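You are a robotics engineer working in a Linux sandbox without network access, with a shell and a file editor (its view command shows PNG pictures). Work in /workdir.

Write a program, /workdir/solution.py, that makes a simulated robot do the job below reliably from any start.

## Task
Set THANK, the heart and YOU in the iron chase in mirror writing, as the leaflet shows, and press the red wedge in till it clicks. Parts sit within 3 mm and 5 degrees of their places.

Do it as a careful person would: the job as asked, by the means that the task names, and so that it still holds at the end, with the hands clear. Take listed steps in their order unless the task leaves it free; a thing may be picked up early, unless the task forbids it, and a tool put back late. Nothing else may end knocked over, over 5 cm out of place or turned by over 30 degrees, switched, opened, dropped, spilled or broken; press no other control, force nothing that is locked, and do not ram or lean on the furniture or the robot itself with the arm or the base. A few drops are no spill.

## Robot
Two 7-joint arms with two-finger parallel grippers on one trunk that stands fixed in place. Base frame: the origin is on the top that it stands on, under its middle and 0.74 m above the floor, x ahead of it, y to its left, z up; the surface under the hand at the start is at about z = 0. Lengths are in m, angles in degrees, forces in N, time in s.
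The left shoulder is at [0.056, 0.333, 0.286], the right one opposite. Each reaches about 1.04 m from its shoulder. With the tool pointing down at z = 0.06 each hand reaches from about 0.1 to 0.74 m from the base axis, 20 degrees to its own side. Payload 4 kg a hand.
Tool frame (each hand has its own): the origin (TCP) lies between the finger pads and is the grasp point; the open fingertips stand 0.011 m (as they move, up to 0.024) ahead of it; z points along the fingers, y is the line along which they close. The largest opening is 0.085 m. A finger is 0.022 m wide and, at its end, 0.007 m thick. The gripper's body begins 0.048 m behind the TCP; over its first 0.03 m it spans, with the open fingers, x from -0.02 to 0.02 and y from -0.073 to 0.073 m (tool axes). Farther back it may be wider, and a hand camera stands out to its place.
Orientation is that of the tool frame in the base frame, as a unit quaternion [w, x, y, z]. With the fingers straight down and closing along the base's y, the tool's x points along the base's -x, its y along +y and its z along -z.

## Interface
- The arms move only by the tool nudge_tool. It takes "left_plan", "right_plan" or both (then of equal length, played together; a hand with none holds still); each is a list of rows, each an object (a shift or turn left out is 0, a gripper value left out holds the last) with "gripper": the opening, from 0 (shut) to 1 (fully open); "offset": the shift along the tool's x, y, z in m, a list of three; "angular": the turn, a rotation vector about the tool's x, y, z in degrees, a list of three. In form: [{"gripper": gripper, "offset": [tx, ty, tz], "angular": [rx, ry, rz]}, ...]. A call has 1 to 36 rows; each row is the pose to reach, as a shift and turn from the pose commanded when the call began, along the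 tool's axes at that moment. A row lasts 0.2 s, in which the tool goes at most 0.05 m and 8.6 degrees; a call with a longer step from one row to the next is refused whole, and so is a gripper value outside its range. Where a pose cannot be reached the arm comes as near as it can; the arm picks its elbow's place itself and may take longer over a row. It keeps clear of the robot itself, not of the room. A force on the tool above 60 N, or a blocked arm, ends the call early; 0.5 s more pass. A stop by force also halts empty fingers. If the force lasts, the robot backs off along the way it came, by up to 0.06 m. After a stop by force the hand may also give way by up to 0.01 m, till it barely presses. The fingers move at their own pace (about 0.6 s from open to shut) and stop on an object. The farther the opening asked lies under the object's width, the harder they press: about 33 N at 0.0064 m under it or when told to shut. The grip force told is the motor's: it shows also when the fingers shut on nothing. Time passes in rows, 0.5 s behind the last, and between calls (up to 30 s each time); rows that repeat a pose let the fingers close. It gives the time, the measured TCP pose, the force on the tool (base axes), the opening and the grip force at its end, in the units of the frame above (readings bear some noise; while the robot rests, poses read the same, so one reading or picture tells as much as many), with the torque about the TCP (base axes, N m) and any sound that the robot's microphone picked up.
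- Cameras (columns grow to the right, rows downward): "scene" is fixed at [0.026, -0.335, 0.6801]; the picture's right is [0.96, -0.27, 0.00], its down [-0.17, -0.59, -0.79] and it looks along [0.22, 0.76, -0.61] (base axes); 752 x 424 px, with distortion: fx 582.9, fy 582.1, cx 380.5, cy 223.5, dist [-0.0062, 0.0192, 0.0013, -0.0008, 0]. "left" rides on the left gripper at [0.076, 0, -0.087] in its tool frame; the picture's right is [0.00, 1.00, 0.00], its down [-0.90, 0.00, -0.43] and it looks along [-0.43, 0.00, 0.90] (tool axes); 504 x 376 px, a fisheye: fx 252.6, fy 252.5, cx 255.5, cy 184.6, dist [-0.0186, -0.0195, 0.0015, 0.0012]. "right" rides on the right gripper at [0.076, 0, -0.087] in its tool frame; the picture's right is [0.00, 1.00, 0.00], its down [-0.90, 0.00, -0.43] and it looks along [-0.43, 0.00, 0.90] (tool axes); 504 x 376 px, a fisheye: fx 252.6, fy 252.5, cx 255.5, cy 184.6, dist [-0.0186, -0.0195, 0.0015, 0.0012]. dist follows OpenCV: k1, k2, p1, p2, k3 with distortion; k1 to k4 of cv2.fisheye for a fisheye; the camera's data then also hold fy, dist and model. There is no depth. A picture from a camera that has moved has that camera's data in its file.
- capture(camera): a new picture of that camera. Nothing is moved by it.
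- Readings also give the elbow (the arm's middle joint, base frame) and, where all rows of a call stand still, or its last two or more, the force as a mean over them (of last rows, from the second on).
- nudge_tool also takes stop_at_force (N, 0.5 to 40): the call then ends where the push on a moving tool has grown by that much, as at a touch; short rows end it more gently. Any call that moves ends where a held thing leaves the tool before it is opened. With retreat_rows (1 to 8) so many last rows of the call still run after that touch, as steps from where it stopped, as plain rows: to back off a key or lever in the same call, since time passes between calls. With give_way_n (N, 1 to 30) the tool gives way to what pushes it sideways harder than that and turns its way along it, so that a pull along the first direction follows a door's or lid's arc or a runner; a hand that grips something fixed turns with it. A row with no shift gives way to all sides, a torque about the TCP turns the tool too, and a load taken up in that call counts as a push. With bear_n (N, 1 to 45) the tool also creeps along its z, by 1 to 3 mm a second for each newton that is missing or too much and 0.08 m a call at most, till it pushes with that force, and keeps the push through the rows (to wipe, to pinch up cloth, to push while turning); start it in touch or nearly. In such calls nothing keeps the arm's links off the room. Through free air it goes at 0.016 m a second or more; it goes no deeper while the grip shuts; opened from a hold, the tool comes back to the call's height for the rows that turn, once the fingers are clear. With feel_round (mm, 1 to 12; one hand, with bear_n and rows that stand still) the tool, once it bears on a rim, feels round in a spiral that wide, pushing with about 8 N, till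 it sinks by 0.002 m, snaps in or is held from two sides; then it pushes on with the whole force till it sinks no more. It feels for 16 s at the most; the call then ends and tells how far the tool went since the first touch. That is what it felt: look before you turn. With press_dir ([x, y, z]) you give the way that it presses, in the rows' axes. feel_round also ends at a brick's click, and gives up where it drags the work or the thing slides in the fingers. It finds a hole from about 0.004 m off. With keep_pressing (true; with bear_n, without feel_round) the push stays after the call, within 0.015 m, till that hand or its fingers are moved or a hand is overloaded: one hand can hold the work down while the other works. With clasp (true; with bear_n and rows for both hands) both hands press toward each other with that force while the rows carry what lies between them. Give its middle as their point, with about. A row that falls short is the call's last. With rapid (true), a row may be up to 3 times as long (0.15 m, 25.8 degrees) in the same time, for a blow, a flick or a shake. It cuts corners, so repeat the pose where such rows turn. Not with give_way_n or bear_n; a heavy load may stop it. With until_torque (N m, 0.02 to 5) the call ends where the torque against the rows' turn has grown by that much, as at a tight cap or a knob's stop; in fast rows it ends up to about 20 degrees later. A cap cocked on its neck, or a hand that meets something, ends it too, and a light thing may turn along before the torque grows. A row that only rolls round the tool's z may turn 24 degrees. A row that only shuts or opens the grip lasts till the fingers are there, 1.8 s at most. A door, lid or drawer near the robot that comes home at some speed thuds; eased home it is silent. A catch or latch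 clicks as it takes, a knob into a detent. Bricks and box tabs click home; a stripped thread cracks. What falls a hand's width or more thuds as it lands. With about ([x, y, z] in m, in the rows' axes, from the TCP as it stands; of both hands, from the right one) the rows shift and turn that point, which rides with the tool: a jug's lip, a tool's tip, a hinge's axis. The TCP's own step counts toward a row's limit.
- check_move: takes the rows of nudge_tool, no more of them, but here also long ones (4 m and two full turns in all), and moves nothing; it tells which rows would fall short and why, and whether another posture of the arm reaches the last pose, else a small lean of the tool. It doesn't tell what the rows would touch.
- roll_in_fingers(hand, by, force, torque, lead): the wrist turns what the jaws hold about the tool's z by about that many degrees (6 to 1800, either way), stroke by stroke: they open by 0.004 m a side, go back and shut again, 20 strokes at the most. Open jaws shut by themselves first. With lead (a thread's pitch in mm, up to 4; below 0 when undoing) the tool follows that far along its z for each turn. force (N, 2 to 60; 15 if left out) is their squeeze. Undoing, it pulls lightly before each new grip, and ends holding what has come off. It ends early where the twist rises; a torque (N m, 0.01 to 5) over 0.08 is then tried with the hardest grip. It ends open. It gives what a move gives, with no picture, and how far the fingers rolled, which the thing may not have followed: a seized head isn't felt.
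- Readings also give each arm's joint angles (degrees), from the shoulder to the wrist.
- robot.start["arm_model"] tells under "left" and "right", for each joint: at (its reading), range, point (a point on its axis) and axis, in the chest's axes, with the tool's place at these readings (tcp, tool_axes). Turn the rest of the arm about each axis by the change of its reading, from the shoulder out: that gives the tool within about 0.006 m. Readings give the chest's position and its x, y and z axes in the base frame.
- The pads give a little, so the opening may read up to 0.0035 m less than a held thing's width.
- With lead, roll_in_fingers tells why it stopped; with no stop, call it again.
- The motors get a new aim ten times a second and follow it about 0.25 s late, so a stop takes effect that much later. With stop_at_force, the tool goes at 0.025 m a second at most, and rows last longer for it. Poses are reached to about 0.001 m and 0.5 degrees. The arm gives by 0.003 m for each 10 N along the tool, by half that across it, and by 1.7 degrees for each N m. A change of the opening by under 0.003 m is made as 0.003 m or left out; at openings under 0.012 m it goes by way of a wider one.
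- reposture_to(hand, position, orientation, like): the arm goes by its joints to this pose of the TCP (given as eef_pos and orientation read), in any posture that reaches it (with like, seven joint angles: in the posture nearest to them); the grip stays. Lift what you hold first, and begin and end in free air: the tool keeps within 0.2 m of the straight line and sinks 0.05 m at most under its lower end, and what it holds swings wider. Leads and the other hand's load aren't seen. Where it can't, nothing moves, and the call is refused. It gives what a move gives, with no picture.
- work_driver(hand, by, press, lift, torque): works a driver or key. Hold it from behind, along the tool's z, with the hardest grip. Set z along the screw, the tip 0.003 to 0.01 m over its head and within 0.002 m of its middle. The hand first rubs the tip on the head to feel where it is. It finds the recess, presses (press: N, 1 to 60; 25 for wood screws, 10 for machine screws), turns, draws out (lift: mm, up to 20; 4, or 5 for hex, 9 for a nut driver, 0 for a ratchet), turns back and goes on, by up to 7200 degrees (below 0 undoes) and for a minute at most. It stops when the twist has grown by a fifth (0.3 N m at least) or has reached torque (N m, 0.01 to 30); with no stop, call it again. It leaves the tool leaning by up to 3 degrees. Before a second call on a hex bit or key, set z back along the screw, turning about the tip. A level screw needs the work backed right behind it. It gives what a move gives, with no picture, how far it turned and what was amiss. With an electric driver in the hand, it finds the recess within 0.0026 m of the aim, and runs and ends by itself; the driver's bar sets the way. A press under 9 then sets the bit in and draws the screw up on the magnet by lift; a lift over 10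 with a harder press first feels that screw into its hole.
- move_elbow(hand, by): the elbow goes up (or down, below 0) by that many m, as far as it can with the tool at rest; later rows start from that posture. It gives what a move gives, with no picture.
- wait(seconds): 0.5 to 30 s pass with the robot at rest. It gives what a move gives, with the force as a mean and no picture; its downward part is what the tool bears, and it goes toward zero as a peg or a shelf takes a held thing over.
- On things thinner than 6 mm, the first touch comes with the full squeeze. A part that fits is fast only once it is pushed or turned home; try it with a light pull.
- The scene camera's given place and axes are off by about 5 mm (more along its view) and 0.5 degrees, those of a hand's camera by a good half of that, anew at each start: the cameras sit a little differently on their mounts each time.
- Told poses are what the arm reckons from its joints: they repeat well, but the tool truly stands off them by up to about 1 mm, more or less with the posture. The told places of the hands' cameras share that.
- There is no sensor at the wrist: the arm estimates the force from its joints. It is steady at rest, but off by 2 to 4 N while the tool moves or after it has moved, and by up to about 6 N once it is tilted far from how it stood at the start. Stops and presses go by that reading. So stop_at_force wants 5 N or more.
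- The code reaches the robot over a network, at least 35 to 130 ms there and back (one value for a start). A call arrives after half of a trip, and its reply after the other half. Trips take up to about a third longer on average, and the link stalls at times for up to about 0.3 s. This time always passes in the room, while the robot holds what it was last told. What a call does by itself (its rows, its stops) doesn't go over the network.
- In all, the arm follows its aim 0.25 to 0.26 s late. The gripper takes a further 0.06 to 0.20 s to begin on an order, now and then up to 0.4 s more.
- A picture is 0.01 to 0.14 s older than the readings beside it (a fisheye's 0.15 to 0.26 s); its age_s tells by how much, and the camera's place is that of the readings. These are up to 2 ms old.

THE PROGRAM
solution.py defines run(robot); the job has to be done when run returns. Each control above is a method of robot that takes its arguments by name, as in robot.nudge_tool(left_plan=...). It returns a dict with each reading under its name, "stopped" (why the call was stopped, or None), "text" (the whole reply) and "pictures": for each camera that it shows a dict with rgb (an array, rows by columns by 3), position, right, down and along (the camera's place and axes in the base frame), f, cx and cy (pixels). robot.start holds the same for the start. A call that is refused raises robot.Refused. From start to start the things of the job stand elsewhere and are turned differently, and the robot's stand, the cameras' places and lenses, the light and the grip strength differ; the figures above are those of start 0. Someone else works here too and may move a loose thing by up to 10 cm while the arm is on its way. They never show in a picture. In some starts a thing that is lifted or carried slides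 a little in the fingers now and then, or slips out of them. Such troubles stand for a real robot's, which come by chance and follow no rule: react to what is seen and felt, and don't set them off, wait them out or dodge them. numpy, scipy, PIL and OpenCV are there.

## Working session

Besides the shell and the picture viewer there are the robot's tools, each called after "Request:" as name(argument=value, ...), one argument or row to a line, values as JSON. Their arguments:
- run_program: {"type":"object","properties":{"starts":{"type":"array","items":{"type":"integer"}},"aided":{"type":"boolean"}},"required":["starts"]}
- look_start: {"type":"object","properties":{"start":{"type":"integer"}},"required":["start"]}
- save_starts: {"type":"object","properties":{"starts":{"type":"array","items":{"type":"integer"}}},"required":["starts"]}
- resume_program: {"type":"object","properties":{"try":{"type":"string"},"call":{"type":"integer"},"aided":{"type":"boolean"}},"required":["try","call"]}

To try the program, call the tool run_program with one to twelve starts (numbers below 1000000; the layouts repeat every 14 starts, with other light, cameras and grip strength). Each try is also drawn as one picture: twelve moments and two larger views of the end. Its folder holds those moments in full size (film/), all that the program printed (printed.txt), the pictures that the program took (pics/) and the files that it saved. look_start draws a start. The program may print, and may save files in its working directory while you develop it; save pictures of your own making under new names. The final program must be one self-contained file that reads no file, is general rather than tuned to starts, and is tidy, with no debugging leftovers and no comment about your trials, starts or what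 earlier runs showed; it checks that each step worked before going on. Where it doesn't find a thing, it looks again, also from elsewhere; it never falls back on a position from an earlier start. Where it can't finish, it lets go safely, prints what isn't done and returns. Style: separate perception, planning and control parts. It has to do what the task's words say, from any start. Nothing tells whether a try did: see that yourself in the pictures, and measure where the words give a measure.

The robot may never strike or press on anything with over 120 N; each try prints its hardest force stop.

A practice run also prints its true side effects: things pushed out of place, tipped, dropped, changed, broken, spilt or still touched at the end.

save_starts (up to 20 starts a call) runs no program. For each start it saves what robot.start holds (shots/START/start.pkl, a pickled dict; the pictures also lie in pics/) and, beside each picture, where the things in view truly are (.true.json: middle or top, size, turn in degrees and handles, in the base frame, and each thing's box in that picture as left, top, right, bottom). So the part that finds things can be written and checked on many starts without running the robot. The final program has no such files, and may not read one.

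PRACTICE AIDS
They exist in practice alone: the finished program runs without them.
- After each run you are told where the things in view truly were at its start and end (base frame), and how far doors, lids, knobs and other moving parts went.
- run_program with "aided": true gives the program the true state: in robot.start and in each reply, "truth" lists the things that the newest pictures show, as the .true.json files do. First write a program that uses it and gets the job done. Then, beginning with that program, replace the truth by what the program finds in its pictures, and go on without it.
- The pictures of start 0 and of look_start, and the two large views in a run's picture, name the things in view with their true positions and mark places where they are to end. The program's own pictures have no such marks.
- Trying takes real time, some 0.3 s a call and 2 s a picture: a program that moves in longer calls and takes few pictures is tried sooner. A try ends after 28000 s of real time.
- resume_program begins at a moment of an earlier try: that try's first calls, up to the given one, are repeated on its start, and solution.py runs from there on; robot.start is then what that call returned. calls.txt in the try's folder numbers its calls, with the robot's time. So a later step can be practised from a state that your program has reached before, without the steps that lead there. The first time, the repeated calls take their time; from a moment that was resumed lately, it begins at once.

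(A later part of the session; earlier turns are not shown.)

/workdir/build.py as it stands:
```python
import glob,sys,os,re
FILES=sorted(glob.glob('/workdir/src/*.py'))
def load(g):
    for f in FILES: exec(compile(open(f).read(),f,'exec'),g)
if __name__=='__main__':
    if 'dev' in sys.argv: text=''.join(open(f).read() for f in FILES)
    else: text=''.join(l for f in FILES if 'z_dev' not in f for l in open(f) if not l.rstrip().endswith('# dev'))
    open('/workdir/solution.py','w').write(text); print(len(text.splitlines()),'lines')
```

Request:
run_program(
  starts=[84,85,86,87,88,89,90,93],
)

```text
start 84: the program ran to its end; ended at 709 s after 493 calls; force stops 0; side effects: none; picture: runs/023_start84/film.png
truly, at the start (base frame, m): letter t block middle [0.258, -0.004, 0.021], turned 74.0 degrees; letter h block middle [0.144, 0.192, 0.017], turned 111.0 degrees; letter a block middle [0.2, 0.304, 0.021], turned 112.0 degrees; letter n block middle [0.178, 0.461, 0.021], turned -108.0 degrees; letter k block middle [0.391, 0.551, 0.021], turned 169.0 degrees; heart block middle [0.338, 0.459, 0.021], turned 90.0 degrees; letter y block middle [0.272, 0.605, 0.021], turned 177.0 degrees; letter o block middle [0.17, 0.596, 0.021], turned -140.0 degrees; letter u block middle [0.23, 0.119, 0.021], turned 14.0 degrees; locking wedge middle [0.142, 0.136, 0.015], turned 114.0 degrees; letter s block middle [0.326, 0.115, 0.021], turned -87.0 degrees; letter e block middle [0.261, 0.555, 0.021], turned -2.0 degrees; yellow rainbow t-shirt middle [0.294, -0.249, 0.033], its own corners (two of the hem, then the upper outer ends) [[0.228, -0.252, 0.002], [0.284, -0.254, 0.001], [0.322, -0.347, 0.001], [0.236, -0.171, 0.006]], the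 middle of its top edge [0.377, -0.255, 0.002], 20% lying open; wood type leaflet middle [0.5, 0.3, 0.133], turned -90.0 degrees; iron chase middle [0.256, 0.3, 0.017], turned -90.0 degrees; wood type project board middle [0.276, 0.3, 0.005], turned -90.0 degrees
truly, at the end (base frame, m): letter t block middle [0.256, 0.202, 0.026], turned -90.0 degrees; letter h block middle [0.256, 0.222, 0.026], turned 90.0 degrees; letter a block middle [0.257, 0.244, 0.026], turned -90.0 degrees; letter n block middle [0.256, 0.267, 0.026], turned 90.0 degrees; letter k block middle [0.256, 0.288, 0.026], turned -90.0 degrees; heart block middle [0.256, 0.312, 0.026], turned -90.0 degrees; letter y block middle [0.256, 0.336, 0.026], turned -90.0 degrees; letter o block middle [0.257, 0.358, 0.026], turned -90.0 degrees; letter u block middle [0.256, 0.378, 0.026], turned -90.0 degrees; locking wedge middle [0.256, 0.398, 0.024], turned -90.0 degrees; yellow rainbow t-shirt middle [0.294, -0.249, 0.033], its own corners (two of the hem, then the upper outer ends) [[0.228, -0.252, 0.002], [0.284, -0.254, 0.001], [0.322, -0.347, 0.001], [0.236, -0.171, 0.006]], the middle of its top edge [0.377, -0.255, 0.002], 20% lying open; letter e block middle [0.261, 0.555, 0.021], turned -2.0 degrees; iron chase middle [0.256, 0.3, 0.017], turned -90.0 degrees; wood type project board middle [0.276, 0.3, 0.005], turned -90.0 degrees
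The line is set and the wedge has clicked in.

start 85: the program ran to its end; ended at 772 s after 511 calls; force stops 0; side effects: none; picture: runs/023_start85/film.png
truly, at the start (base frame, m): letter t block middle [0.233, -0.053, 0.021], turned -177.0 degrees; letter h block middle [0.216, 0.032, 0.021], turned -9.0 degrees; letter a block middle [0.136, -0.009, 0.012], turned 122.0 degrees; letter n block middle [0.129, 0.335, 0.011], turned -51.0 degrees; letter k block middle [0.254, 0.346, 0.021], turned -91.0 degrees; heart block middle [0.333, 0.284, 0.021], turned 132.0 degrees; letter y block middle [0.133, 0.281, 0.014], turned -100.0 degrees; letter o block middle [0.137, 0.178, 0.012], turned -4.0 degrees; letter u block middle [0.201, 0.15, 0.021], turned 71.0 degrees; locking wedge middle [0.162, 0.042, 0.019], turned -9.0 degrees; letter s block middle [0.326, 0.015, 0.021], turned -87.0 degrees; wood type leaflet middle [0.5, 0.2, 0.133], turned -90.0 degrees; iron chase middle [0.256, 0.2, 0.017], turned -90.0 degrees; wood type project board middle [0.276, 0.2, 0.005], turned -90.0 degrees; letter e block middle [0.261, 0.455, 0.021], turned -2.0 degrees; crystal middle [0.756, 0.456, 0.17], turned -65.0 degrees
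truly, at the end (base frame, m): letter t block middle [0.256, 0.102, 0.026], turned -90.0 degrees; letter h block middle [0.256, 0.122, 0.026], turned 90.0 degrees; letter a block middle [0.256, 0.145, 0.026], turned -90.0 degrees; letter n block middle [0.256, 0.167, 0.026], turned 90.0 degrees; letter k block middle [0.256, 0.189, 0.026], turned -90.0 degrees; heart block middle [0.256, 0.212, 0.026], turned -90.0 degrees; letter y block middle [0.256, 0.236, 0.026], turned -90.0 degrees; letter o block middle [0.256, 0.258, 0.026], turned -90.0 degrees; letter u block middle [0.256, 0.279, 0.026], turned -90.0 degrees; locking wedge middle [0.256, 0.298, 0.024], turned 90.0 degrees; yellow rainbow t-shirt middle [0.294, -0.349, 0.033], its own corners (two of the hem, then the upper outer ends) [[0.228, -0.352, 0.002], [0.284, -0.354, 0.001], [0.322, -0.447, 0.001], [0.236, -0.271, 0.006]], the middle of its top edge [0.377, -0.355, 0.002], 20% lying open; letter e block middle [0.261, 0.455, 0.021], turned -2.0 degrees; letter s block middle [0.326, 0.015, 0.021], turned -87.0 degrees
Going on after a mishap: U slipped out of the fingers.
The line is set and the wedge has clicked in.

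start 86: the program ran to its end; ended at 635 s after 443 calls; force stops 0; side effects: none; picture: runs/023_start86/film.png
truly, at the start (base frame, m): letter t block middle [0.245, 0.01, 0.021], turned 158.0 degrees; letter h block middle [0.273, 0.08, 0.021], turned 77.0 degrees; letter a block middle [0.314, 0.3, 0.021], turned -137.0 degrees; letter n block middle [0.209, 0.539, 0.021], turned 10.0 degrees; letter k block middle [0.166, 0.571, 0.021], turned -96.0 degrees; heart block middle [0.329, 0.372, 0.021], turned -153.0 degrees; letter y block middle [0.199, 0.255, 0.021], turned 81.0 degrees; letter o block middle [0.135, 0.474, 0.01], turned -158.0 degrees; letter u block middle [0.31, 0.002, 0.021], turned 135.0 degrees; locking wedge middle [0.196, 0.193, 0.019], turned -143.0 degrees; letter s block middle [0.326, 0.115, 0.021], turned -87.0 degrees; wood type leaflet middle [0.5, 0.3, 0.133], turned -90.0 degrees; letter e block middle [0.261, 0.555, 0.021], turned -2.0 degrees; crystal middle [0.756, 0.556, 0.17], turned -65.0 degrees; crystal middle [0.754, 0.631, 0.18], turned -126.0 degrees; crystal middle [0.757, 0.441, 0.167], turned -157.0 degrees
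truly, at the end (base frame, m): letter t block middle [0.256, 0.202, 0.026], turned -90.0 degrees; letter h block middle [0.256, 0.222, 0.026], turned 90.0 degrees; letter a block middle [0.256, 0.244, 0.026], turned -90.0 degrees; letter n block middle [0.256, 0.267, 0.026], turned 90.0 degrees; letter k block middle [0.256, 0.288, 0.026], turned -90.0 degrees; heart block middle [0.256, 0.312, 0.026], turned -90.0 degrees; letter y block middle [0.256, 0.336, 0.026], turned -90.0 degrees; letter o block middle [0.256, 0.358, 0.026], turned 90.0 degrees; letter u block middle [0.256, 0.378, 0.026], turned -90.0 degrees; locking wedge middle [0.256, 0.398, 0.024], turned -90.0 degrees; yellow rainbow t-shirt middle [0.294, -0.249, 0.033], its own corners (two of the hem, then the upper outer ends) [[0.228, -0.252, 0.002], [0.284, -0.254, 0.001], [0.322, -0.347, 0.001], [0.236, -0.171, 0.006]], the middle of its top edge [0.377, -0.255, 0.002], 20% lying open; letter e block middle [0.261, 0.555, 0.021], turned -2.0 degrees; iron chase middle [0.256, 0.3, 0.017], turned -90.0 degrees; wood type project board middle [0.276, 0.3, 0.005], turned -90.0 degrees
Going on after a mishap: N slipped out of the fingers.
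Going on after a mishap: N slipped out of the fingers.
The line is set and the wedge has clicked in.

start 87: the program ran to its end; ended at 692 s after 460 calls; force stops 0; side effects: none; picture: runs/023_start87/film.png
truly, at the start (base frame, m): letter t block middle [0.217, 0.077, 0.021], turned -33.0 degrees; letter h block middle [0.127, 0.147, 0.014], turned -106.0 degrees; letter a block middle [0.264, 0.089, 0.021], turned -134.0 degrees; letter n block middle [0.284, 0.483, 0.021], turned -132.0 degrees; letter k block middle [0.382, 0.59, 0.021], turned 65.0 degrees; heart block middle [0.342, 0.388, 0.021], turned 89.0 degrees; letter y block middle [0.309, 0.339, 0.021], turned -2.0 degrees; letter o block middle [0.222, 0.585, 0.021], turned 3.0 degrees; letter u block middle [0.391, 0.018, 0.021], turned 142.0 degrees; locking wedge middle [0.19, 0.256, 0.019], turned 22.0 degrees; wood type leaflet middle [0.504, 0.294, 0.133], turned -90.0 degrees; letter e block middle [0.261, 0.555, 0.021], turned -2.0 degrees; letter s block middle [0.326, 0.115, 0.021], turned -87.0 degrees; crystal middle [0.757, 0.441, 0.167], turned -157.0 degrees; crystal middle [0.756, 0.556, 0.17], turned -65.0 degrees; wood type project board middle [0.276, 0.3, 0.005], turned -90.0 degrees
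truly, at the end (base frame, m): letter t block middle [0.257, 0.202, 0.026], turned -90.0 degrees; letter h block middle [0.257, 0.222, 0.026], turned -90.0 degrees; letter a block middle [0.257, 0.245, 0.026], turned -90.0 degrees; letter n block middle [0.257, 0.267, 0.026], turned -90.0 degrees; letter k block middle [0.256, 0.289, 0.026], turned -90.0 degrees; heart block middle [0.257, 0.312, 0.026], turned -90.0 degrees; letter y block middle [0.256, 0.337, 0.026], turned -90.0 degrees; letter o block middle [0.257, 0.358, 0.026], turned 90.0 degrees; letter u block middle [0.257, 0.379, 0.026], turned -90.0 degrees; locking wedge middle [0.256, 0.398, 0.024], turned -90.0 degrees; yellow rainbow t-shirt middle [0.294, -0.249, 0.033], its own corners (two of the hem, then the upper outer ends) [[0.228, -0.252, 0.002], [0.284, -0.254, 0.001], [0.322, -0.347, 0.001], [0.236, -0.171, 0.006]], the middle of its top edge [0.377, -0.255, 0.002], 20% lying open; letter e block middle [0.261, 0.555, 0.021], turned -2.0 degrees; iron chase middle [0.256, 0.3, 0.017], turned -90.0 degrees; wood type project board middle [0.276, 0.3, 0.005], turned -90.0 degrees
The line is set and the wedge has clicked in.

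start 88: the program ran to its end; ended at 649 s after 454 calls; force stops 0; side effects: none; picture: runs/023_start88/film.png
truly, at the start (base frame, m): letter t block middle [0.219, 0.056, 0.021], turned -63.0 degrees; letter h block middle [0.262, -0.042, 0.011], turned 90.0 degrees; letter a block middle [0.313, 0.19, 0.021], turned -61.0 degrees; letter n block middle [0.145, 0.571, 0.017], turned -131.0 degrees; letter k block middle [0.299, 0.597, 0.021], turned -1.0 degrees; heart block middle [0.324, 0.421, 0.021], turned 174.0 degrees; letter y block middle [0.173, 0.282, 0.021], turned -63.0 degrees; letter o block middle [0.179, 0.521, 0.021], turned 101.0 degrees; letter u block middle [0.348, -0.005, 0.021], turned 149.0 degrees; locking wedge middle [0.261, 0.14, 0.019], turned -83.0 degrees; letter s block middle [0.326, 0.115, 0.021], turned -87.0 degrees; letter e block middle [0.261, 0.555, 0.021], turned -2.0 degrees; wood type leaflet middle [0.5, 0.3, 0.133], turned -90.0 degrees; iron chase middle [0.256, 0.3, 0.017], turned -90.0 degrees; yellow rainbow t-shirt middle [0.294, -0.249, 0.033], its own corners (two of the hem, then the upper outer ends) [[0.228, -0.252, 0.002], [0.284, -0.254, 0.001], [0.322, -0.347, 0.001], [0.236, -0.171, 0.006]], the middle of its top edge [0.377, -0.255, 0.002], 20% lying open; wood type project board middle [0.276, 0.3, 0.005], turned -90.0 degrees
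truly, at the end (base frame, m): letter t block middle [0.255, 0.202, 0.026], turned -90.0 degrees; letter h block middle [0.255, 0.222, 0.026], turned -90.0 degrees; letter a block middle [0.255, 0.244, 0.026], turned -90.0 degrees; letter n block middle [0.255, 0.267, 0.026], turned -90.0 degrees; letter k block middle [0.255, 0.288, 0.026], turned -90.0 degrees; heart block middle [0.255, 0.312, 0.026], turned -90.0 degrees; letter y block middle [0.255, 0.336, 0.026], turned -90.0 degrees; letter o block middle [0.255, 0.358, 0.026], turned -90.0 degrees; letter u block middle [0.255, 0.378, 0.026], turned -90.0 degrees; locking wedge middle [0.256, 0.398, 0.024], turned -90.0 degrees; yellow rainbow t-shirt middle [0.294, -0.249, 0.033], its own corners (two of the hem, then the upper outer ends) [[0.228, -0.252, 0.002], [0.284, -0.254, 0.001], [0.322, -0.347, 0.001], [0.236, -0.171, 0.006]], the middle of its top edge [0.377, -0.255, 0.002], 20% lying open; letter e block middle [0.261, 0.555, 0.021], turned -2.0 degrees; iron chase middle [0.256, 0.3, 0.017], turned -90.0 degrees; wood type project board middle [0.276, 0.3, 0.005], turned -90.0 degrees
The line is set and the wedge has clicked in.

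start 89: the program ran to its end; ended at 717 s after 484 calls; force stops 0; side effects: none; picture: runs/023_start89/film.png
truly, at the start (base frame, m): letter t block middle [0.117, 0.052, 0.012], turned -13.0 degrees; letter h block middle [0.278, 0.071, 0.021], turned 47.0 degrees; letter a block middle [0.368, 0.016, 0.021], turned 15.0 degrees; letter n block middle [0.273, 0.46, 0.021], turned 34.0 degrees; letter k block middle [0.198, 0.595, 0.021], turned 149.0 degrees; heart block middle [0.326, 0.485, 0.021], turned -87.0 degrees; letter y block middle [0.163, 0.323, 0.021], turned 164.0 degrees; letter o block middle [0.171, 0.478, 0.021], turned 24.0 degrees; letter u block middle [0.13, 0.197, 0.01], turned 102.0 degrees; locking wedge middle [0.171, 0.239, 0.019], turned -109.0 degrees; letter s block middle [0.326, 0.115, 0.021], turned -87.0 degrees; wood type leaflet middle [0.5, 0.3, 0.133], turned -90.0 degrees; letter e block middle [0.261, 0.555, 0.021], turned -2.0 degrees; iron chase middle [0.256, 0.3, 0.017], turned -90.0 degrees; wood type project board middle [0.276, 0.3, 0.005], turned -90.0 degrees; yellow rainbow t-shirt middle [0.294, -0.249, 0.033], its own corners (two of the hem, then the upper outer ends) [[0.228, -0.252, 0.002], [0.284, -0.254, 0.001], [0.322, -0.347, 0.001], [0.236, -0.171, 0.006]], the middle of its top edge [0.377, -0.255, 0.002], 20% lying open
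truly, at the end (base frame, m): letter t block middle [0.256, 0.202, 0.026], turned -90.0 degrees; letter h block middle [0.256, 0.222, 0.026], turned 90.0 degrees; letter a block middle [0.256, 0.244, 0.026], turned -90.0 degrees; letter n block middle [0.256, 0.267, 0.026], turned 90.0 degrees; letter k block middle [0.256, 0.288, 0.026], turned -90.0 degrees; heart block middle [0.256, 0.312, 0.026], turned -90.0 degrees; letter y block middle [0.256, 0.337, 0.026], turned -91.0 degrees; letter o block middle [0.256, 0.358, 0.026], turned -90.0 degrees; letter u block middle [0.256, 0.379, 0.026], turned -90.0 degrees; locking wedge middle [0.256, 0.398, 0.024], turned -90.0 degrees; yellow rainbow t-shirt middle [0.294, -0.249, 0.033], its own corners (two of the hem, then the upper outer ends) [[0.228, -0.252, 0.002], [0.284, -0.254, 0.001], [0.322, -0.347, 0.001], [0.236, -0.171, 0.006]], the middle of its top edge [0.377, -0.255, 0.002], 20% lying open; letter e block middle [0.261, 0.555, 0.021], turned -2.0 degrees; iron chase middle [0.256, 0.3, 0.017], turned -90.0 degrees; wood type project board middle [0.276, 0.3, 0.005], turned -90.0 degrees
The line is set and the wedge has clicked in.

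start 90: the program ran to its end; ended at 731 s after 484 calls; force stops 0; side effects: none; picture: runs/023_start90/film.png
truly, at the start (base frame, m): letter t block middle [0.18, -0.043, 0.012], turned 58.0 degrees; letter h block middle [0.21, 0.142, 0.021], turned -98.0 degrees; letter a block middle [0.2, 0.249, 0.021], turned -159.0 degrees; letter n block middle [0.163, 0.448, 0.021], turned 167.0 degrees; letter k block middle [0.135, 0.382, 0.011], turned 38.0 degrees; heart block middle [0.349, 0.416, 0.021], turned -65.0 degrees; letter y block middle [0.242, 0.458, 0.021], turned 41.0 degrees; letter o block middle [0.328, 0.6, 0.021], turned -102.0 degrees; letter u block middle [0.163, 0.156, 0.021], turned 138.0 degrees; locking wedge middle [0.388, 0.0, 0.019], turned -139.0 degrees; letter s block middle [0.326, 0.115, 0.021], turned -87.0 degrees; letter e block middle [0.261, 0.555, 0.021], turned -2.0 degrees; wood type leaflet middle [0.5, 0.3, 0.133], turned -90.0 degrees; yellow rainbow t-shirt middle [0.294, -0.249, 0.033], its own corners (two of the hem, then the upper outer ends) [[0.228, -0.252, 0.002], [0.284, -0.254, 0.001], [0.322, -0.347, 0.001], [0.236, -0.171, 0.006]], the middle of its top edge [0.377, -0.255, 0.002], 20% lying open; iron chase middle [0.256, 0.3, 0.017], turned -90.0 degrees; wood type project board middle [0.276, 0.3, 0.005], turned -90.0 degrees
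truly, at the end (base frame, m): letter t block middle [0.256, 0.202, 0.026], turned -90.0 degrees; letter h block middle [0.256, 0.222, 0.026], turned -90.0 degrees; letter a block middle [0.257, 0.244, 0.026], turned -90.0 degrees; letter n block middle [0.257, 0.267, 0.026], turned 90.0 degrees; letter k block middle [0.257, 0.288, 0.026], turned -90.0 degrees; heart block middle [0.257, 0.312, 0.026], turned -90.0 degrees; letter y block middle [0.257, 0.336, 0.026], turned -90.0 degrees; letter o block middle [0.257, 0.358, 0.026], turned -90.0 degrees; letter u block middle [0.256, 0.378, 0.026], turned -90.0 degrees; locking wedge middle [0.256, 0.398, 0.024], turned -91.0 degrees; yellow rainbow t-shirt middle [0.294, -0.249, 0.033], its own corners (two of the hem, then the upper outer ends) [[0.228, -0.252, 0.002], [0.284, -0.254, 0.001], [0.322, -0.347, 0.001], [0.236, -0.171, 0.006]], the middle of its top edge [0.377, -0.255, 0.002], 20% lying open; letter e block middle [0.261, 0.555, 0.021], turned -2.0 degrees; iron chase middle [0.256, 0.3, 0.017], turned -90.0 degrees; wood type project board middle [0.276, 0.3, 0.005], turned -90.0 degrees
Going on after a mishap: H slipped out of the fingers.
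The line is set and the wedge has clicked in.

start 93: the program ran to its end; ended at 507 s after 372 calls; force stops 0; side effects: none; picture: runs/023_start93/film.png
truly, at the start (base frame, m): letter t block middle [0.127, 0.008, 0.012], turned 170.0 degrees; letter h block middle [0.13, 0.348, 0.011], turned -11.0 degrees; letter a block middle [0.324, 0.074, 0.021], turned -103.0 degrees; letter n block middle [0.2, 0.337, 0.021], turned -177.0 degrees; letter k block middle [0.2, 0.148, 0.021], turned -12.0 degrees; heart block middle [0.351, 0.167, 0.021], turned -71.0 degrees; letter y block middle [0.28, 0.454, 0.021], turned -144.0 degrees; letter o block middle [0.185, 0.428, 0.021], turned 99.0 degrees; letter u block middle [0.296, 0.016, 0.021], turned -72.0 degrees; locking wedge middle [0.392, 0.012, 0.019], turned -128.0 degrees; letter s block middle [0.326, 0.115, 0.021], turned -87.0 degrees; letter e block middle [0.261, 0.555, 0.021], turned -2.0 degrees; pebble middle [0.722, 0.781, 0.199], turned -150.0 degrees; crystal middle [0.754, 0.631, 0.18], turned -126.0 degrees; pebble middle [0.722, 0.78, 0.182], turned 140.0 degrees; pebble middle [0.722, 0.78, 0.166], turned 70.0 degrees
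truly, at the end (base frame, m): letter t block middle [0.255, 0.202, 0.026], turned -90.0 degrees; letter h block middle [0.255, 0.222, 0.026], turned -90.0 degrees; letter a block middle [0.255, 0.244, 0.026], turned -90.0 degrees; letter n block middle [0.256, 0.267, 0.026], turned -90.0 degrees; letter k block middle [0.256, 0.288, 0.026], turned -90.0 degrees; heart block middle [0.256, 0.312, 0.026], turned -90.0 degrees; letter y block middle [0.256, 0.336, 0.026], turned -90.0 degrees; letter o block middle [0.256, 0.358, 0.026], turned 90.0 degrees; letter u block middle [0.256, 0.378, 0.026], turned -90.0 degrees; locking wedge middle [0.256, 0.398, 0.024], turned -90.0 degrees; yellow rainbow t-shirt middle [0.294, -0.249, 0.033], its own corners (two of the hem, then the upper outer ends) [[0.228, -0.252, 0.002], [0.284, -0.254, 0.001], [0.322, -0.347, 0.001], [0.236, -0.171, 0.006]], the middle of its top edge [0.377, -0.255, 0.002], 20% lying open; letter e block middle [0.261, 0.555, 0.021], turned -2.0 degrees; iron chase middle [0.256, 0.3, 0.017], turned -90.0 degrees; wood type project board middle [0.276, 0.3, 0.005], turned -90.0 degrees
Going on after a mishap: the arm was stopped on its way.
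The grasp of A missed.
The line is set and the wedge has clicked in.
```

```bash
cd /workdir && export OMP_NUM_THREADS=1 OPENBLAS_NUM_THREADS=1; python3 - <<'E'
import pickle
for run in ('022_start79','023_start93','020_start73'):
    start,log=pickle.load(open(f'/workdir/runs/{run}/log.pkl','rb'))
    for i,(n,k,r) in enumerate(log):
        if n=='nudge_tool' and 'out of reach' in r['text']:
            print(run,round(r['clock']),[l for l in r['text'].splitlines() if 'reach' in l],[ [round(x*1e3) for x in q['offset']] for q in k.get('right_plan',[])][:4])
E
grep -n -B4 -A3 "held thing left" runs/023_start86/log.txt | cut -c1-150; grep -A3 "picked: A" runs/023_start93/log.txt | head -5| cut -c1-150; for s in 84 85 86 87 88 89 90 93; do grep -h "pressed" runs/023_start$s/log.txt | tail -1 | cut -c1-120; grep -h "SLID\|none" runs/023_start$s/log.txt | cut -c1-100; done
```

```text
022_start79 154 ["right hand out of reach, approached as far as the arm can: row 2 (row 2: the arm would meet the robot's body; short by 0.03 m and 0.0 degrees)"] [[-5, 0, -9], [-27, 0, -47]]
023_start93 153 ["right hand out of reach, approached as far as the arm can: row 2 (row 2: the arm would meet the robot's body; short by 0.037 m and 0.0 degrees)"] [[-5, 0, -9], [-27, 0, -47]]
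020_start73 772 ['right hand out of reach, approached as far as the arm can: row 5 (row 5: the arm would meet the other arm; short by 0.006 m and 0.0 degrees)'] [[7, 1, -9], [14, 2, -19], [17, 2, -30], [21, 2, -41]]
50-171 step: N[210.0, 539.0, 20.0] up[0.0, 0.0, 1.0] y-170 L9 left w22 tilt 0>0 to N[292.0, 59.0, 20.0] up[0.0, 0.0, 1.0] y30 L9
51-174 confirm: N d[0.9, 0.3, 0.0] r[0.0, 0.0, -0.2] miss0.12 vis0.96
52-174 identify: N[210.0, 539.0, 20.0] up[0.0, 0.0, 1.0] y-171 L9 n4 miss0.08 rival H 1.78
53-180 picked: N err[0.8, -0.0, 0.1] short0.7 w22.1
54:183 stopped: left [43.0, 363.8, -0.2] F[-0.5, -0.3, 1.3] stopped in row 8 (left hand): the held thing left the tool; the commanded pose is now the 
55-183 action: --- N pieces hK?wSYKEUTHA
56-188 identify: N[307.0, 464.0, 20.0] up[0.0, 0.0, 1.0] y148 L9 n1 miss0.04 rival H 1.69
57-188 action: --- N pieces hK?wSYKEUTHAN
58-193 step: N[307.0, 464.0, 20.0] up[0.0, 0.0, 1.0] y148 L9 left w22 tilt 0>0 to N[247.0, 105.0, 20.0] up[0.0, 0.0, 1.0] y-30 L9
59-198 confirm: N d[0.7, 0.5, 0.0] r[0.0, 0.0, -0.8] miss0.07 vis0.96
60-198 identify: N[307.0, 464.0, 20.0] up[0.0, 0.0, 1.0] y149 L9 n2 miss0.06 rival H 1.98
61-205 picked: N err[0.8, -0.2, -0.1] short0.6 w22.1
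62:208 stopped: left [67.4, 261.4, -0.2] F[-0.1, 1.8, 0.4] stopped in row 6 (left hand): the held thing left the tool; the commanded pose is now the m
63-208 action: --- N pieces hK?wSYKEUTHA
64-212 identify: N[329.0, 421.0, 20.0] up[0.0, 0.0, 1.0] y125 L9 n1 miss0.04 rival H 2.30
65-212 action: --- N pieces hK?wSYKEUTHAN
240 picked: A err[0.1, 0.2, 0.2] short0.5 w17.6
243 gone: A[324.0, 73.0, 20.0] up[0.0, 0.0, 1.0] y-103 L9 0.17
243 identify: A[273.0, 87.0, 20.0] up[0.0, 0.0, 1.0] y-103 L9 n1 miss0.02 rival Y 5.70
243 action: --- A pieces whYOSNKUETHA
--
690 pressed: err[0.3, 0.9, 0.9] a0.6 F[1.3, 1.9, 6.8] [0.6, 3.5, 8.1] snap
754 pressed: err[0.1, 0.2, 0.4] a0.5 F[-1.0, 0.8, 16.1] [-0.9, 1.3, 15.6] snap
362 hold: N best[3.0, -0.0, 2.0] ratio 0.38 firm 111 SLID
616 pressed: err[0.3, 0.7, 0.7] a0.9 F[-0.3, 2.2, 12.1] [0.3, 3.0, 11.0] snap
673 pressed: err[0.4, 0.3, 0.9] a1.2 F[1.3, 2.7, 6.0] [-0.2, 2.6, 6.7] snap
631 pressed: err[0.4, 0.1, 1.0] a0.9 F[0.9, 2.3, 14.7] [0.3, 2.6, 16.6] snap
698 pressed: err[0.1, 0.2, 1.0] a0.6 F[-0.1, 0.6, 7.4] [0.5, 1.5, 7.4] snap
712 pressed: err[0.2, -0.1, 1.1] a0.8 F[1.2, -1.0, 13.0] [0.4, -0.8, 13.8] snap
489 pressed: err[0.0, 0.3, 0.2] a0.6 F[-2.1, 0.2, 10.3] [0.0, 0.1, 11.6] snap
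```

```bash
cd /workdir && export OMP_NUM_THREADS=1 OPENBLAS_NUM_THREADS=1 && python3 build.py && python3 lint.py; wc -l solution.py; grep -n -i -E "dev|debug|trial|start [0-9]|run [0-9]|open\(|pickle|savez|imwrite|truth|TODO" solution.py | head -30
```

```text
2086 lines
undefined set()
unused ['run']
unknown attrs set()
long []
2086 solution.py
```

```bash
cd /workdir && sed -n 1,420p solution.py
```

```text
"""Sets THANK, the heart and YOU in the iron chase in mirror writing and locks the line with the wedge.

Lengths are in metres, angles in radians unless a name says degrees, poses are in the robot's base frame.
A piece's own frame has x along the line of type, y towards the head of its letter and z out of its face.
"""
import copy
import itertools
import math
from dataclasses import dataclass, field, replace
from functools import cached_property, lru_cache

import cv2
import numpy as np
from scipy.ndimage import maximum_filter
from scipy.spatial.transform import Rotation

MM = 0.001
DEG = math.pi / 180
UP = np.array([0.0, 0.0, 1.0])

# ======================================================================================================
# Geometry
# ======================================================================================================


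def turn(vector):
    """Rotation matrix of a rotation vector."""
    return cv2.Rodrigues(np.asarray(vector, float))[0]


def turn_vector(matrix):
    return Rotation.from_matrix(matrix).as_rotvec()


def about_z(angle):
    return turn(UP * angle)


def unit(vector):
    return vector / (np.linalg.norm(vector, axis=-1, keepdims=True) + 1e-12)


def wrap(angle):
    return (angle + math.pi) % (2 * math.pi) - math.pi


def direction_of(bearing, slope):
    """The unit vector that is tipped off the vertical by slope, towards that bearing."""
    return about_z(bearing) @ (math.sin(slope), 0, math.cos(slope))


def angle_between(a, b):
    return math.acos(np.clip(unit(a) @ unit(b), -1, 1))


class Pose:
    """A rigid frame: origin p and axes R (as columns)."""

    def __init__(self, p=(0, 0, 0), R=np.eye(3)):
        self.p, self.R = np.array(p, float), np.array(R, float)

    @staticmethod
    def flat(x, y, yaw, z=0.0):
        return Pose((x, y, z), about_z(yaw))

    def __mul__(self, other):
        return Pose(self.p + self.R @ other.p, self.R @ other.R)

    def inverse(self):
        return Pose(-self.R.T @ self.p, self.R.T)

    def to_world(self, points):
        return np.asarray(points) @ self.R.T + self.p

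    def to_local(self, points):
        return (np.asarray(points) - self.p) @ self.R

    def shifted(self, shift):
        return Pose(self.p + shift, self.R)

    def stepped(self, step):
        """Shifted by step[:3] and turned by step[3:], both along its own axes."""
        return self * Pose(step[:3], turn(step[3:]))

    @property
    def yaw(self):
        return math.atan2(self.R[1, 0], self.R[0, 0])

    def angle_to(self, other):
        return math.acos(np.clip((np.trace(self.R.T @ other.R) - 1) / 2, -1, 1))


def near(a, b, distance, angle):
    return np.linalg.norm(a.p - b.p) < distance and a.angle_to(b) < angle


CORNERS = np.array(list(itertools.product((-1.0, 1.0), repeat=3)))


class Box:
    def __init__(self, pose, half):
        self.pose, self.half = pose, np.array(half, float)

    def moved(self, frame):
        return Box(frame * self.pose, self.half)

    def grown(self, margin):
        return Box(self.pose, self.half + margin)

    def corners(self):
        return self.pose.to_world(CORNERS * self.half)

    def distance(self, points):
        """Signed distance of points from the surface, below 0 inside."""
        q = np.abs(self.pose.to_local(points)) - self.half
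        return np.linalg.norm(np.maximum(q, 0), axis=-1) + np.minimum(q.max(axis=-1), 0)

    def hit(self, origin, rays):
        """How far along each ray the box is met; infinite for a miss."""
        o, d = self.pose.to_local(origin), rays @ self.pose.R + 1e-12
        a, b = (-self.half - o) / d, (self.half - o) / d
        near, far = np.minimum(a, b).max(axis=-1), np.maximum(a, b).min(axis=-1)
        return np.where((near < far) & (near > 0), near, np.inf)


def hidden(eye, points, boxes):
    """Whether any of the boxes stands between the eye and each point."""
    rays = points - eye
    return np.any([box.hit(eye, rays) < 1 for box in boxes] + [np.zeros(points.shape[:-1], bool)], axis=0)


# ======================================================================================================
# The shapes of the things and of the hand
# ======================================================================================================

BOARD_HALF = np.array([310, 120]) * MM
MAT_HALF = np.array([304, 114]) * MM
MAT_GRID = 25.4 * MM
BOARD_TOP = 9 * MM

CHASE_HALF = np.array([119.5, 26.5]) * MM  # the chase's x runs from the wedge's end to the start of the line
CHANNEL_HALF = np.array([107.5, 14.5]) * MM
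CHASE_FLOOR = BOARD_TOP + 5 * MM
CHASE_RIM = BOARD_TOP + 16 * MM

PAGE_WIDTH, PAGE_LENGTH, PAGE_LEAN = 420 * MM, 315 * MM, 33 * DEG

CAMERA_ON_TOOL = np.array([76, 0, -87]) * MM
FULL_OPENING = 85 * MM
PAD_HALF_WIDTH = 11 * MM


def span(x, y, z):
    """The box between these limits, given in millimetres."""
    low, high = np.sort([x, y, z], axis=1).T * MM
    return Box(Pose((low + high) / 2), (high - low) / 2)


def tip_advance(opening):
    """How far the fingertips stand ahead of the TCP."""
    return np.interp(opening / MM, (0, 28, 42, 64.5, 85), (23.7, 23.3, 22.0, 17.6, 10.6)) * MM


def gripper_boxes(opening):
    """Pads, their backs, the links and the palm, in the tool frame."""
    gap, tip = opening / 2 / MM, tip_advance(opening) / MM
    parts = ((11, gap, gap + 7, tip - 38, tip), (11, gap + 7, gap + 13, tip - 45, tip - 6),
             (19, gap - 3, min(gap + 32, 76), -50, tip - 41))
    return [span((-x, x), (s * inner, s * outer), z) for x, inner, outer, *z in parts for s in (-1, 1)] + [
        span((-20, 20), (-74, 74), (-100, -46))]


def hand_boxes(opening):
    """The gripper with the wrist, the connector, the camera and its housing."""
    return gripper_boxes(opening) + [
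        span((-40, 40), (-40, 40), (-350, -95)), span((-56, -20), (-30, 30), (-125, -83)),
        span((20, 100), (-17, 17), (-117, -83)), span((30, 77), (-46, 46), (-175, -145))]


TABLE = span((-1000, 1000), (-1000, 1000), (-100, 0))
TRUNK_LEDGE = span((-120, 75), (-30, 30), (85, 112))
ROBOT_BOXES = [TRUNK_LEDGE, span((-54, 54), (-38, 38), (0, 85)), span((-38, 38), (-54, 54), (0, 64)),
               span((-20, 20), (-20, 20), (0, 900)),
               span((20, 100), (290, 370), (0, 340)), span((20, 100), (-370, -290), (0, 340))]


def chase_boxes(chase):
    (x, y), (inner_x, inner_y) = CHASE_HALF / MM, CHANNEL_HALF / MM
    z = (BOARD_TOP / MM, CHASE_RIM / MM)
    walls = [span((-x, x), (s * inner_y, s * y), z) for s in (-1, 1)]
    ends = [span((s * inner_x, s * x), (-y, y), z) for s in (-1, 1)]
    return [box.moved(chase) for box in walls + ends + [span((-x, x), (-y, y), (z[0], CHASE_FLOOR / MM))]]


def board_box(board):
    return Box(board.shifted(UP * BOARD_TOP / 2), (*BOARD_HALF, BOARD_TOP / 2))


def page_frame(leaflet):
    """The leaflet's page: z runs up it from the middle of its foot, x into it."""
    return leaflet * Pose(R=turn((0, PAGE_LEAN, 0)))


def leaflet_box(leaflet):
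    side = PAGE_WIDTH / 2 / MM + 3
    return span((-3, 20), (-side, side), (0, PAGE_LENGTH / MM)).moved(page_frame(leaflet))


def arc(centre, radii, start, end, power=1.0):
    """Points on an ellipse between two angles in degrees; a power below 1 squares it off."""
    angles = np.linspace(start, end, 2 + abs(end - start) // 20) * DEG
    circle = np.stack([np.cos(angles), np.sin(angles)], axis=1)
    return (np.sign(circle) * np.abs(circle) ** power * radii + centre).tolist()


def mirrored(half):
    return half + [(-x, y) for x, y in reversed(half)]


def half_turned(half):
    return half + [(-x, -y) for x, y in half]


# Width of each block and the outline of its raised face in millimetres, as seen from above: in mirror writing.
FACES = {
    "T": (19, mirrored([(8, 11.8), (8, 7.9), (2, 7.9), (2, -11.8)])),
    "H": (22, mirrored([(5.5, 2), (5.5, 11.8), (9.5, 11.8), (9.5, -11.8), (5.5, -11.8), (5.5, -2)])),
    "A": (23, mirrored([(0, 6), (2.7, -1.8), (0, -1.8), (0, -6), (4.3, -6), (6, -11.8), (10, -11.8), (2.8, 11.8),
                        (0, 11.8)])),
    "N": (22, half_turned([(-9.5, -11.8), (-9.5, 11.8), (-5.6, 11.8), (-5.6, -4), (5, 11.8)])),
    "K": (21, [(9, 11.8), (5, 11.8), (5, 2.3), (-4, 11.8), (-8.8, 11.8), (-0.7, 2), (-8.8, -11.8), (-4, -11.8),
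               (2.3, -2), (5, -4), (5, -11.8), (9, -11.8)]),
    "heart": (26, mirrored([(0, 8)] + arc((5.6, 5.5), (6, 6), 140, -35) + [(0, -12)])),
    "Y": (22, mirrored([(0, 4), (5.3, 11.6), (10, 11.6), (2, -0.3), (2, -11.8)])),
    "O": (20, arc((0, 0), (8.8, 11.9), 0, 360, 0.8) + arc((0, 0), (4.6, 7.7), 360, 0, 0.8)),
    "U": (20, mirrored(arc((0, -3), (4.6, 4.6), -90, 0) + [(4.6, 11.8), (8.5, 11.8)]
                       + arc((0, -3), (8.5, 8.6), 0, -90))),
    "S": (18, half_turned(arc((0, 5), (7.2, 6.9), 150, -70) + arc((0, -5), (3.2, 2.9), 110, 330))),
    "E": (17, [(7, 11.8), (-7, 11.8), (-7, 7.8), (3, 7.8), (3, 2), (-5, 2), (-5, -2), (3, -2), (3, -7.8), (-7, -7.8),
               (-7, -11.8), (7, -11.8)]),
}
LINE = ("T", "H", "A", "N", "K", "heart", "Y", "O", "U", "wedge")
SAME_TURNED_ROUND = ("H", "N", "O", "S", "wedge")
RELIEF = 2.5 * MM
CHAMFER = 3.5 * MM
SKIN = np.array([p for p in itertools.product(np.linspace(-1, 1, 7), repeat=3) if np.sort(np.abs(p))[1] == 1])


class Shape:
    """A kind of piece about the middle of its bounding box: a convex body and, on type, a raised face."""

    def __init__(self, name, size, outline=()):
        self.name, self.half = name, np.array(size) * MM / 2
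        self.skin = SKIN * self.half
        self.face = np.array([[(x * MM, y * MM, self.half[2] - RELIEF * k) for x, y in outline] for k in (1, 0.5, 0)])
        self.middle = -UP * RELIEF / 2 * bool(outline)
        self.body = CORNERS * (self.half + self.middle) + self.middle
        if name == "wedge":
            low = CORNERS[:, 2] < 0
            foot, inward = self.body[low], CORNERS[low] * (-1, 0, 0)
            self.body = np.vstack([self.body[~low], foot + UP * CHAMFER, foot + inward * CHAMFER])
        ends = self.body.min(axis=0), self.body.max(axis=0)
        self.sides = [(axis, sign, end[axis], np.isclose(self.body[:, axis], end[axis]))
                      for axis in range(3) for sign, end in zip((-1, 1), ends)]
        self.redness = np.float32({"wedge": (1, 1, 1, 1), "heart": (0, 0, 0, 1)}.get(name, (0, 0, 0, 0)))


SHAPES = {name: Shape(name, (width, 28, 23), outline) for name, (width, outline) in FACES.items()}
SHAPES["wedge"] = Shape("wedge", (18, 28, 20))
PLAIN_BLOCK = Shape("block", (23.5, 23.5, 22))


# ======================================================================================================
# Perception: pictures
# ======================================================================================================

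MAT_RATIOS = np.array([-0.55, 0.18])  # log(red / green) and log(green / blue) of the mat in white light
WOOD_WARMTH = ((0, 12, 40, 80, 130, 180, 215, 255), (6, 11, 30, 48, 66, 54, 38, 24))  # View.warm of wood by brightness


def ramp(x, low, high):
    return np.clip((x - low) / (high - low), 0, 1)


class View:
    """One picture. bias tells how its camera stands off the told place and is shared by all views of that camera:
    a shift and a turn on the mount, and a shift of the whole hand."""

    def __init__(self, picture, bias=np.zeros(9), hand=(), load=()):
        self.rgb, self.bias, self.hand, self.load = picture["rgb"], bias, list(hand), list(load)
        u, _, vt = np.linalg.svd(np.stack([picture[k] for k in ("right", "down", "along")], axis=1))
        self.told = Pose(picture["position"], u @ vt)
        self.focal = np.array([picture["f"], picture.get("fy", picture["f"])])
        self.centre = np.array([picture["cx"], picture["cy"]])
        self.dist = np.r_[picture.get("dist", []), np.zeros(5)]
        self.fisheye = picture.get("model") == "fisheye"

    @property
    def pose(self):
        return self.told.stepped(self.bias[:6]).shifted(self.bias[6:])

    def project(self, points, pose=None):
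        q, k = (pose or self.pose).to_local(points), self.dist
        if self.fisheye:
            r = np.hypot(q[..., 0], q[..., 1]) + 1e-12
            a = np.minimum(np.arctan2(r, q[..., 2]), 1.5)
            s = a * a
            xy = q[..., :2] * (a * (1 + s * (k[0] + s * (k[1] + s * (k[2] + s * k[3])))) / r)[..., None]
        else:
            xy = np.clip(q[..., :2] / np.maximum(q[..., 2:], 1e-3), -1.2, 1.2)
            x, y = xy[..., 0], xy[..., 1]
            s = x * x + y * y
            skew = np.stack([2 * k[2] * x * y + k[3] * (s + 2 * x * x), 2 * k[3] * x * y + k[2] * (s + 2 * y * y)], -1)
            xy = xy * (1 + s * (k[0] + s * (k[1] + s * k[4])))[..., None] + skew
        return xy * self.focal + self.centre

    @staticmethod
    def sample(image, pixels, outside=0):
        pixels = pixels.astype(np.float32)
        if pixels.ndim == 2:
            return View.sample(image, pixels[None], outside)[0]
        return cv2.remap(image, pixels, None, cv2.INTER_LINEAR, borderValue=outside)

    def shows(self, points, margin=3 * MM):
        """Whether these points lie in the picture and aren't hidden by the camera's hand or what that holds."""
        pose, pixels = self.pose, self.project(points)
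        inside = ((pixels > 3) & (pixels < np.array(self.rgb.shape[1::-1]) - 4)).all(axis=-1)
        inside &= unit(points - pose.p) @ pose.R[:, 2] > 0.57
        return inside & ~hidden(pose.p, points, [box.grown(margin) for box in self.hand + self.load])

    def values(self, image, points, margin=3 * MM):
        """The image's values at these points; NaN where they don't show."""
        return np.where(self.shows(points, margin), self.sample(image, self.project(points)), np.nan)

    @cached_property
    def brightness(self):
        return cv2.cvtColor(self.rgb.astype(np.float32), cv2.COLOR_RGB2GRAY)

    @cached_property
    def tints(self):
        """Red minus green and green minus blue, with the camera's colour cast taken out."""
        rgb = cv2.GaussianBlur(self.rgb.astype(np.float32), (0, 0), 0.6)
        ratios, lit = -np.diff(np.log(rgb + 4), axis=-1), (self.brightness > 55) & (self.brightness < 190)
        cast, mat = np.zeros(2), lit & (ratios[..., 0] < -0.33) & (ratios[..., 1] > 0)
        if mat.sum() > 500:
            cast = np.clip(np.median(ratios[mat], axis=0) - MAT_RATIOS, -0.15, 0.15)
        grey = lit & (np.abs(ratios - cast) < 0.09).all(axis=-1)
        if grey.sum() > 8000:
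            cast = np.median(ratios[grey], axis=0)
        return -np.diff(rgb * np.exp([-cast[0], 0, cast[1]]).astype(np.float32), axis=-1)

    @cached_property
    def warm(self):
        """A mix of the tints that is 0 on all greys and on the mat, and grows with the light on wood and on red."""
        return np.maximum(self.tints @ np.float32([0.39, 1]), 0) * (1 - self.burnt)

    @cached_property
    def burnt(self):
        """Where glare or over-exposure has left no colour."""
        return ramp(cv2.GaussianBlur(self.rgb.min(axis=-1).astype(np.float32), (0, 0), 1), 185, 215)

    @cached_property
    def full_warmth(self):
        """How warm wood would be at each pixel's brightness."""
        return np.interp(cv2.GaussianBlur(self.brightness, (0, 0), 1.3), *WOOD_WARMTH).astype(np.float32)

    @cached_property
    def green(self):
        return ramp(-self.tints[..., 0] / (self.brightness + 6), 0.14, 0.28)

    @cached_property
    def red(self):
        return ramp(self.tints @ np.float32([1, -1.4]) / (self.full_warmth + 3), 0.3, 0.9) * (1 - self.burnt)

    @cached_property
    def wood(self):
        return ramp(self.warm / self.full_warmth, 0.22, 0.72) * (1 - self.red)


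def ground_grid(frame, half, step):
    """Points on the frame's plane, as an image whose columns run along its x."""
    x, y = (np.arange(-round(h / step), round(h / step) + 1) * step for h in half)
    return frame.to_world(np.stack(np.broadcast_arrays(x[None], y[:, None], 0.0), axis=-1))


def best_of(views, image_name, points):
    """The highest value that any view has at each point; NaN where none shows it."""
    return np.fmax.reduce([view.values(getattr(view, image_name), points) for view in views])


# ======================================================================================================
# Perception: board, chase and the cameras' true places
# ======================================================================================================

BIAS_SPREAD = np.r_[np.array([1, 1, 2]) * MM, np.full(3, 0.12 * DEG), np.full(3, 0.25 * MM)]


def find_board(views):
    """The board as the large green rectangle on the table, with its y away from the robot; None if not all seen."""
    step = 4 * MM
    points = ground_grid(Pose((0.35, 0, BOARD_TOP)), (0.45, 0.9), step)
    green = cv2.morphologyEx(np.uint8(best_of(views, "green", points) > 0.5), cv2.MORPH_OPEN, np.ones((3, 3)))
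    count, labels, stats, _ = cv2.connectedComponentsWithStats(green)
    if count < 2:
        return None
    mat = points[labels == 1 + stats[1:, cv2.CC_STAT_AREA].argmax()]
    centre, size, degrees = cv2.minAreaRect(np.float32(mat[:, :2]))
    if np.abs(np.sort(size)[::-1] - 2 * MAT_HALF).max() > 35 * MM:
        return None
    yaw = (degrees + 90 * (size[1] > size[0])) * DEG
    return Pose.flat(*centre, yaw if math.sin(yaw) < 0 else yaw + math.pi)


def find_chase(views, board):
    """The chase as the bar that hides the mat, turned by its red marks; None if there is no such bar."""
    step = 3 * MM
    points = ground_grid(board.shifted(UP * (CHASE_RIM + BOARD_TOP) / 2), MAT_HALF, step)
    covered = np.float32(np.nan_to_num(1 - 2 * best_of(views, "green", points)))
    best = (0.55, None)
    for yaw in np.arange(0, 180, 2) * DEG:
```

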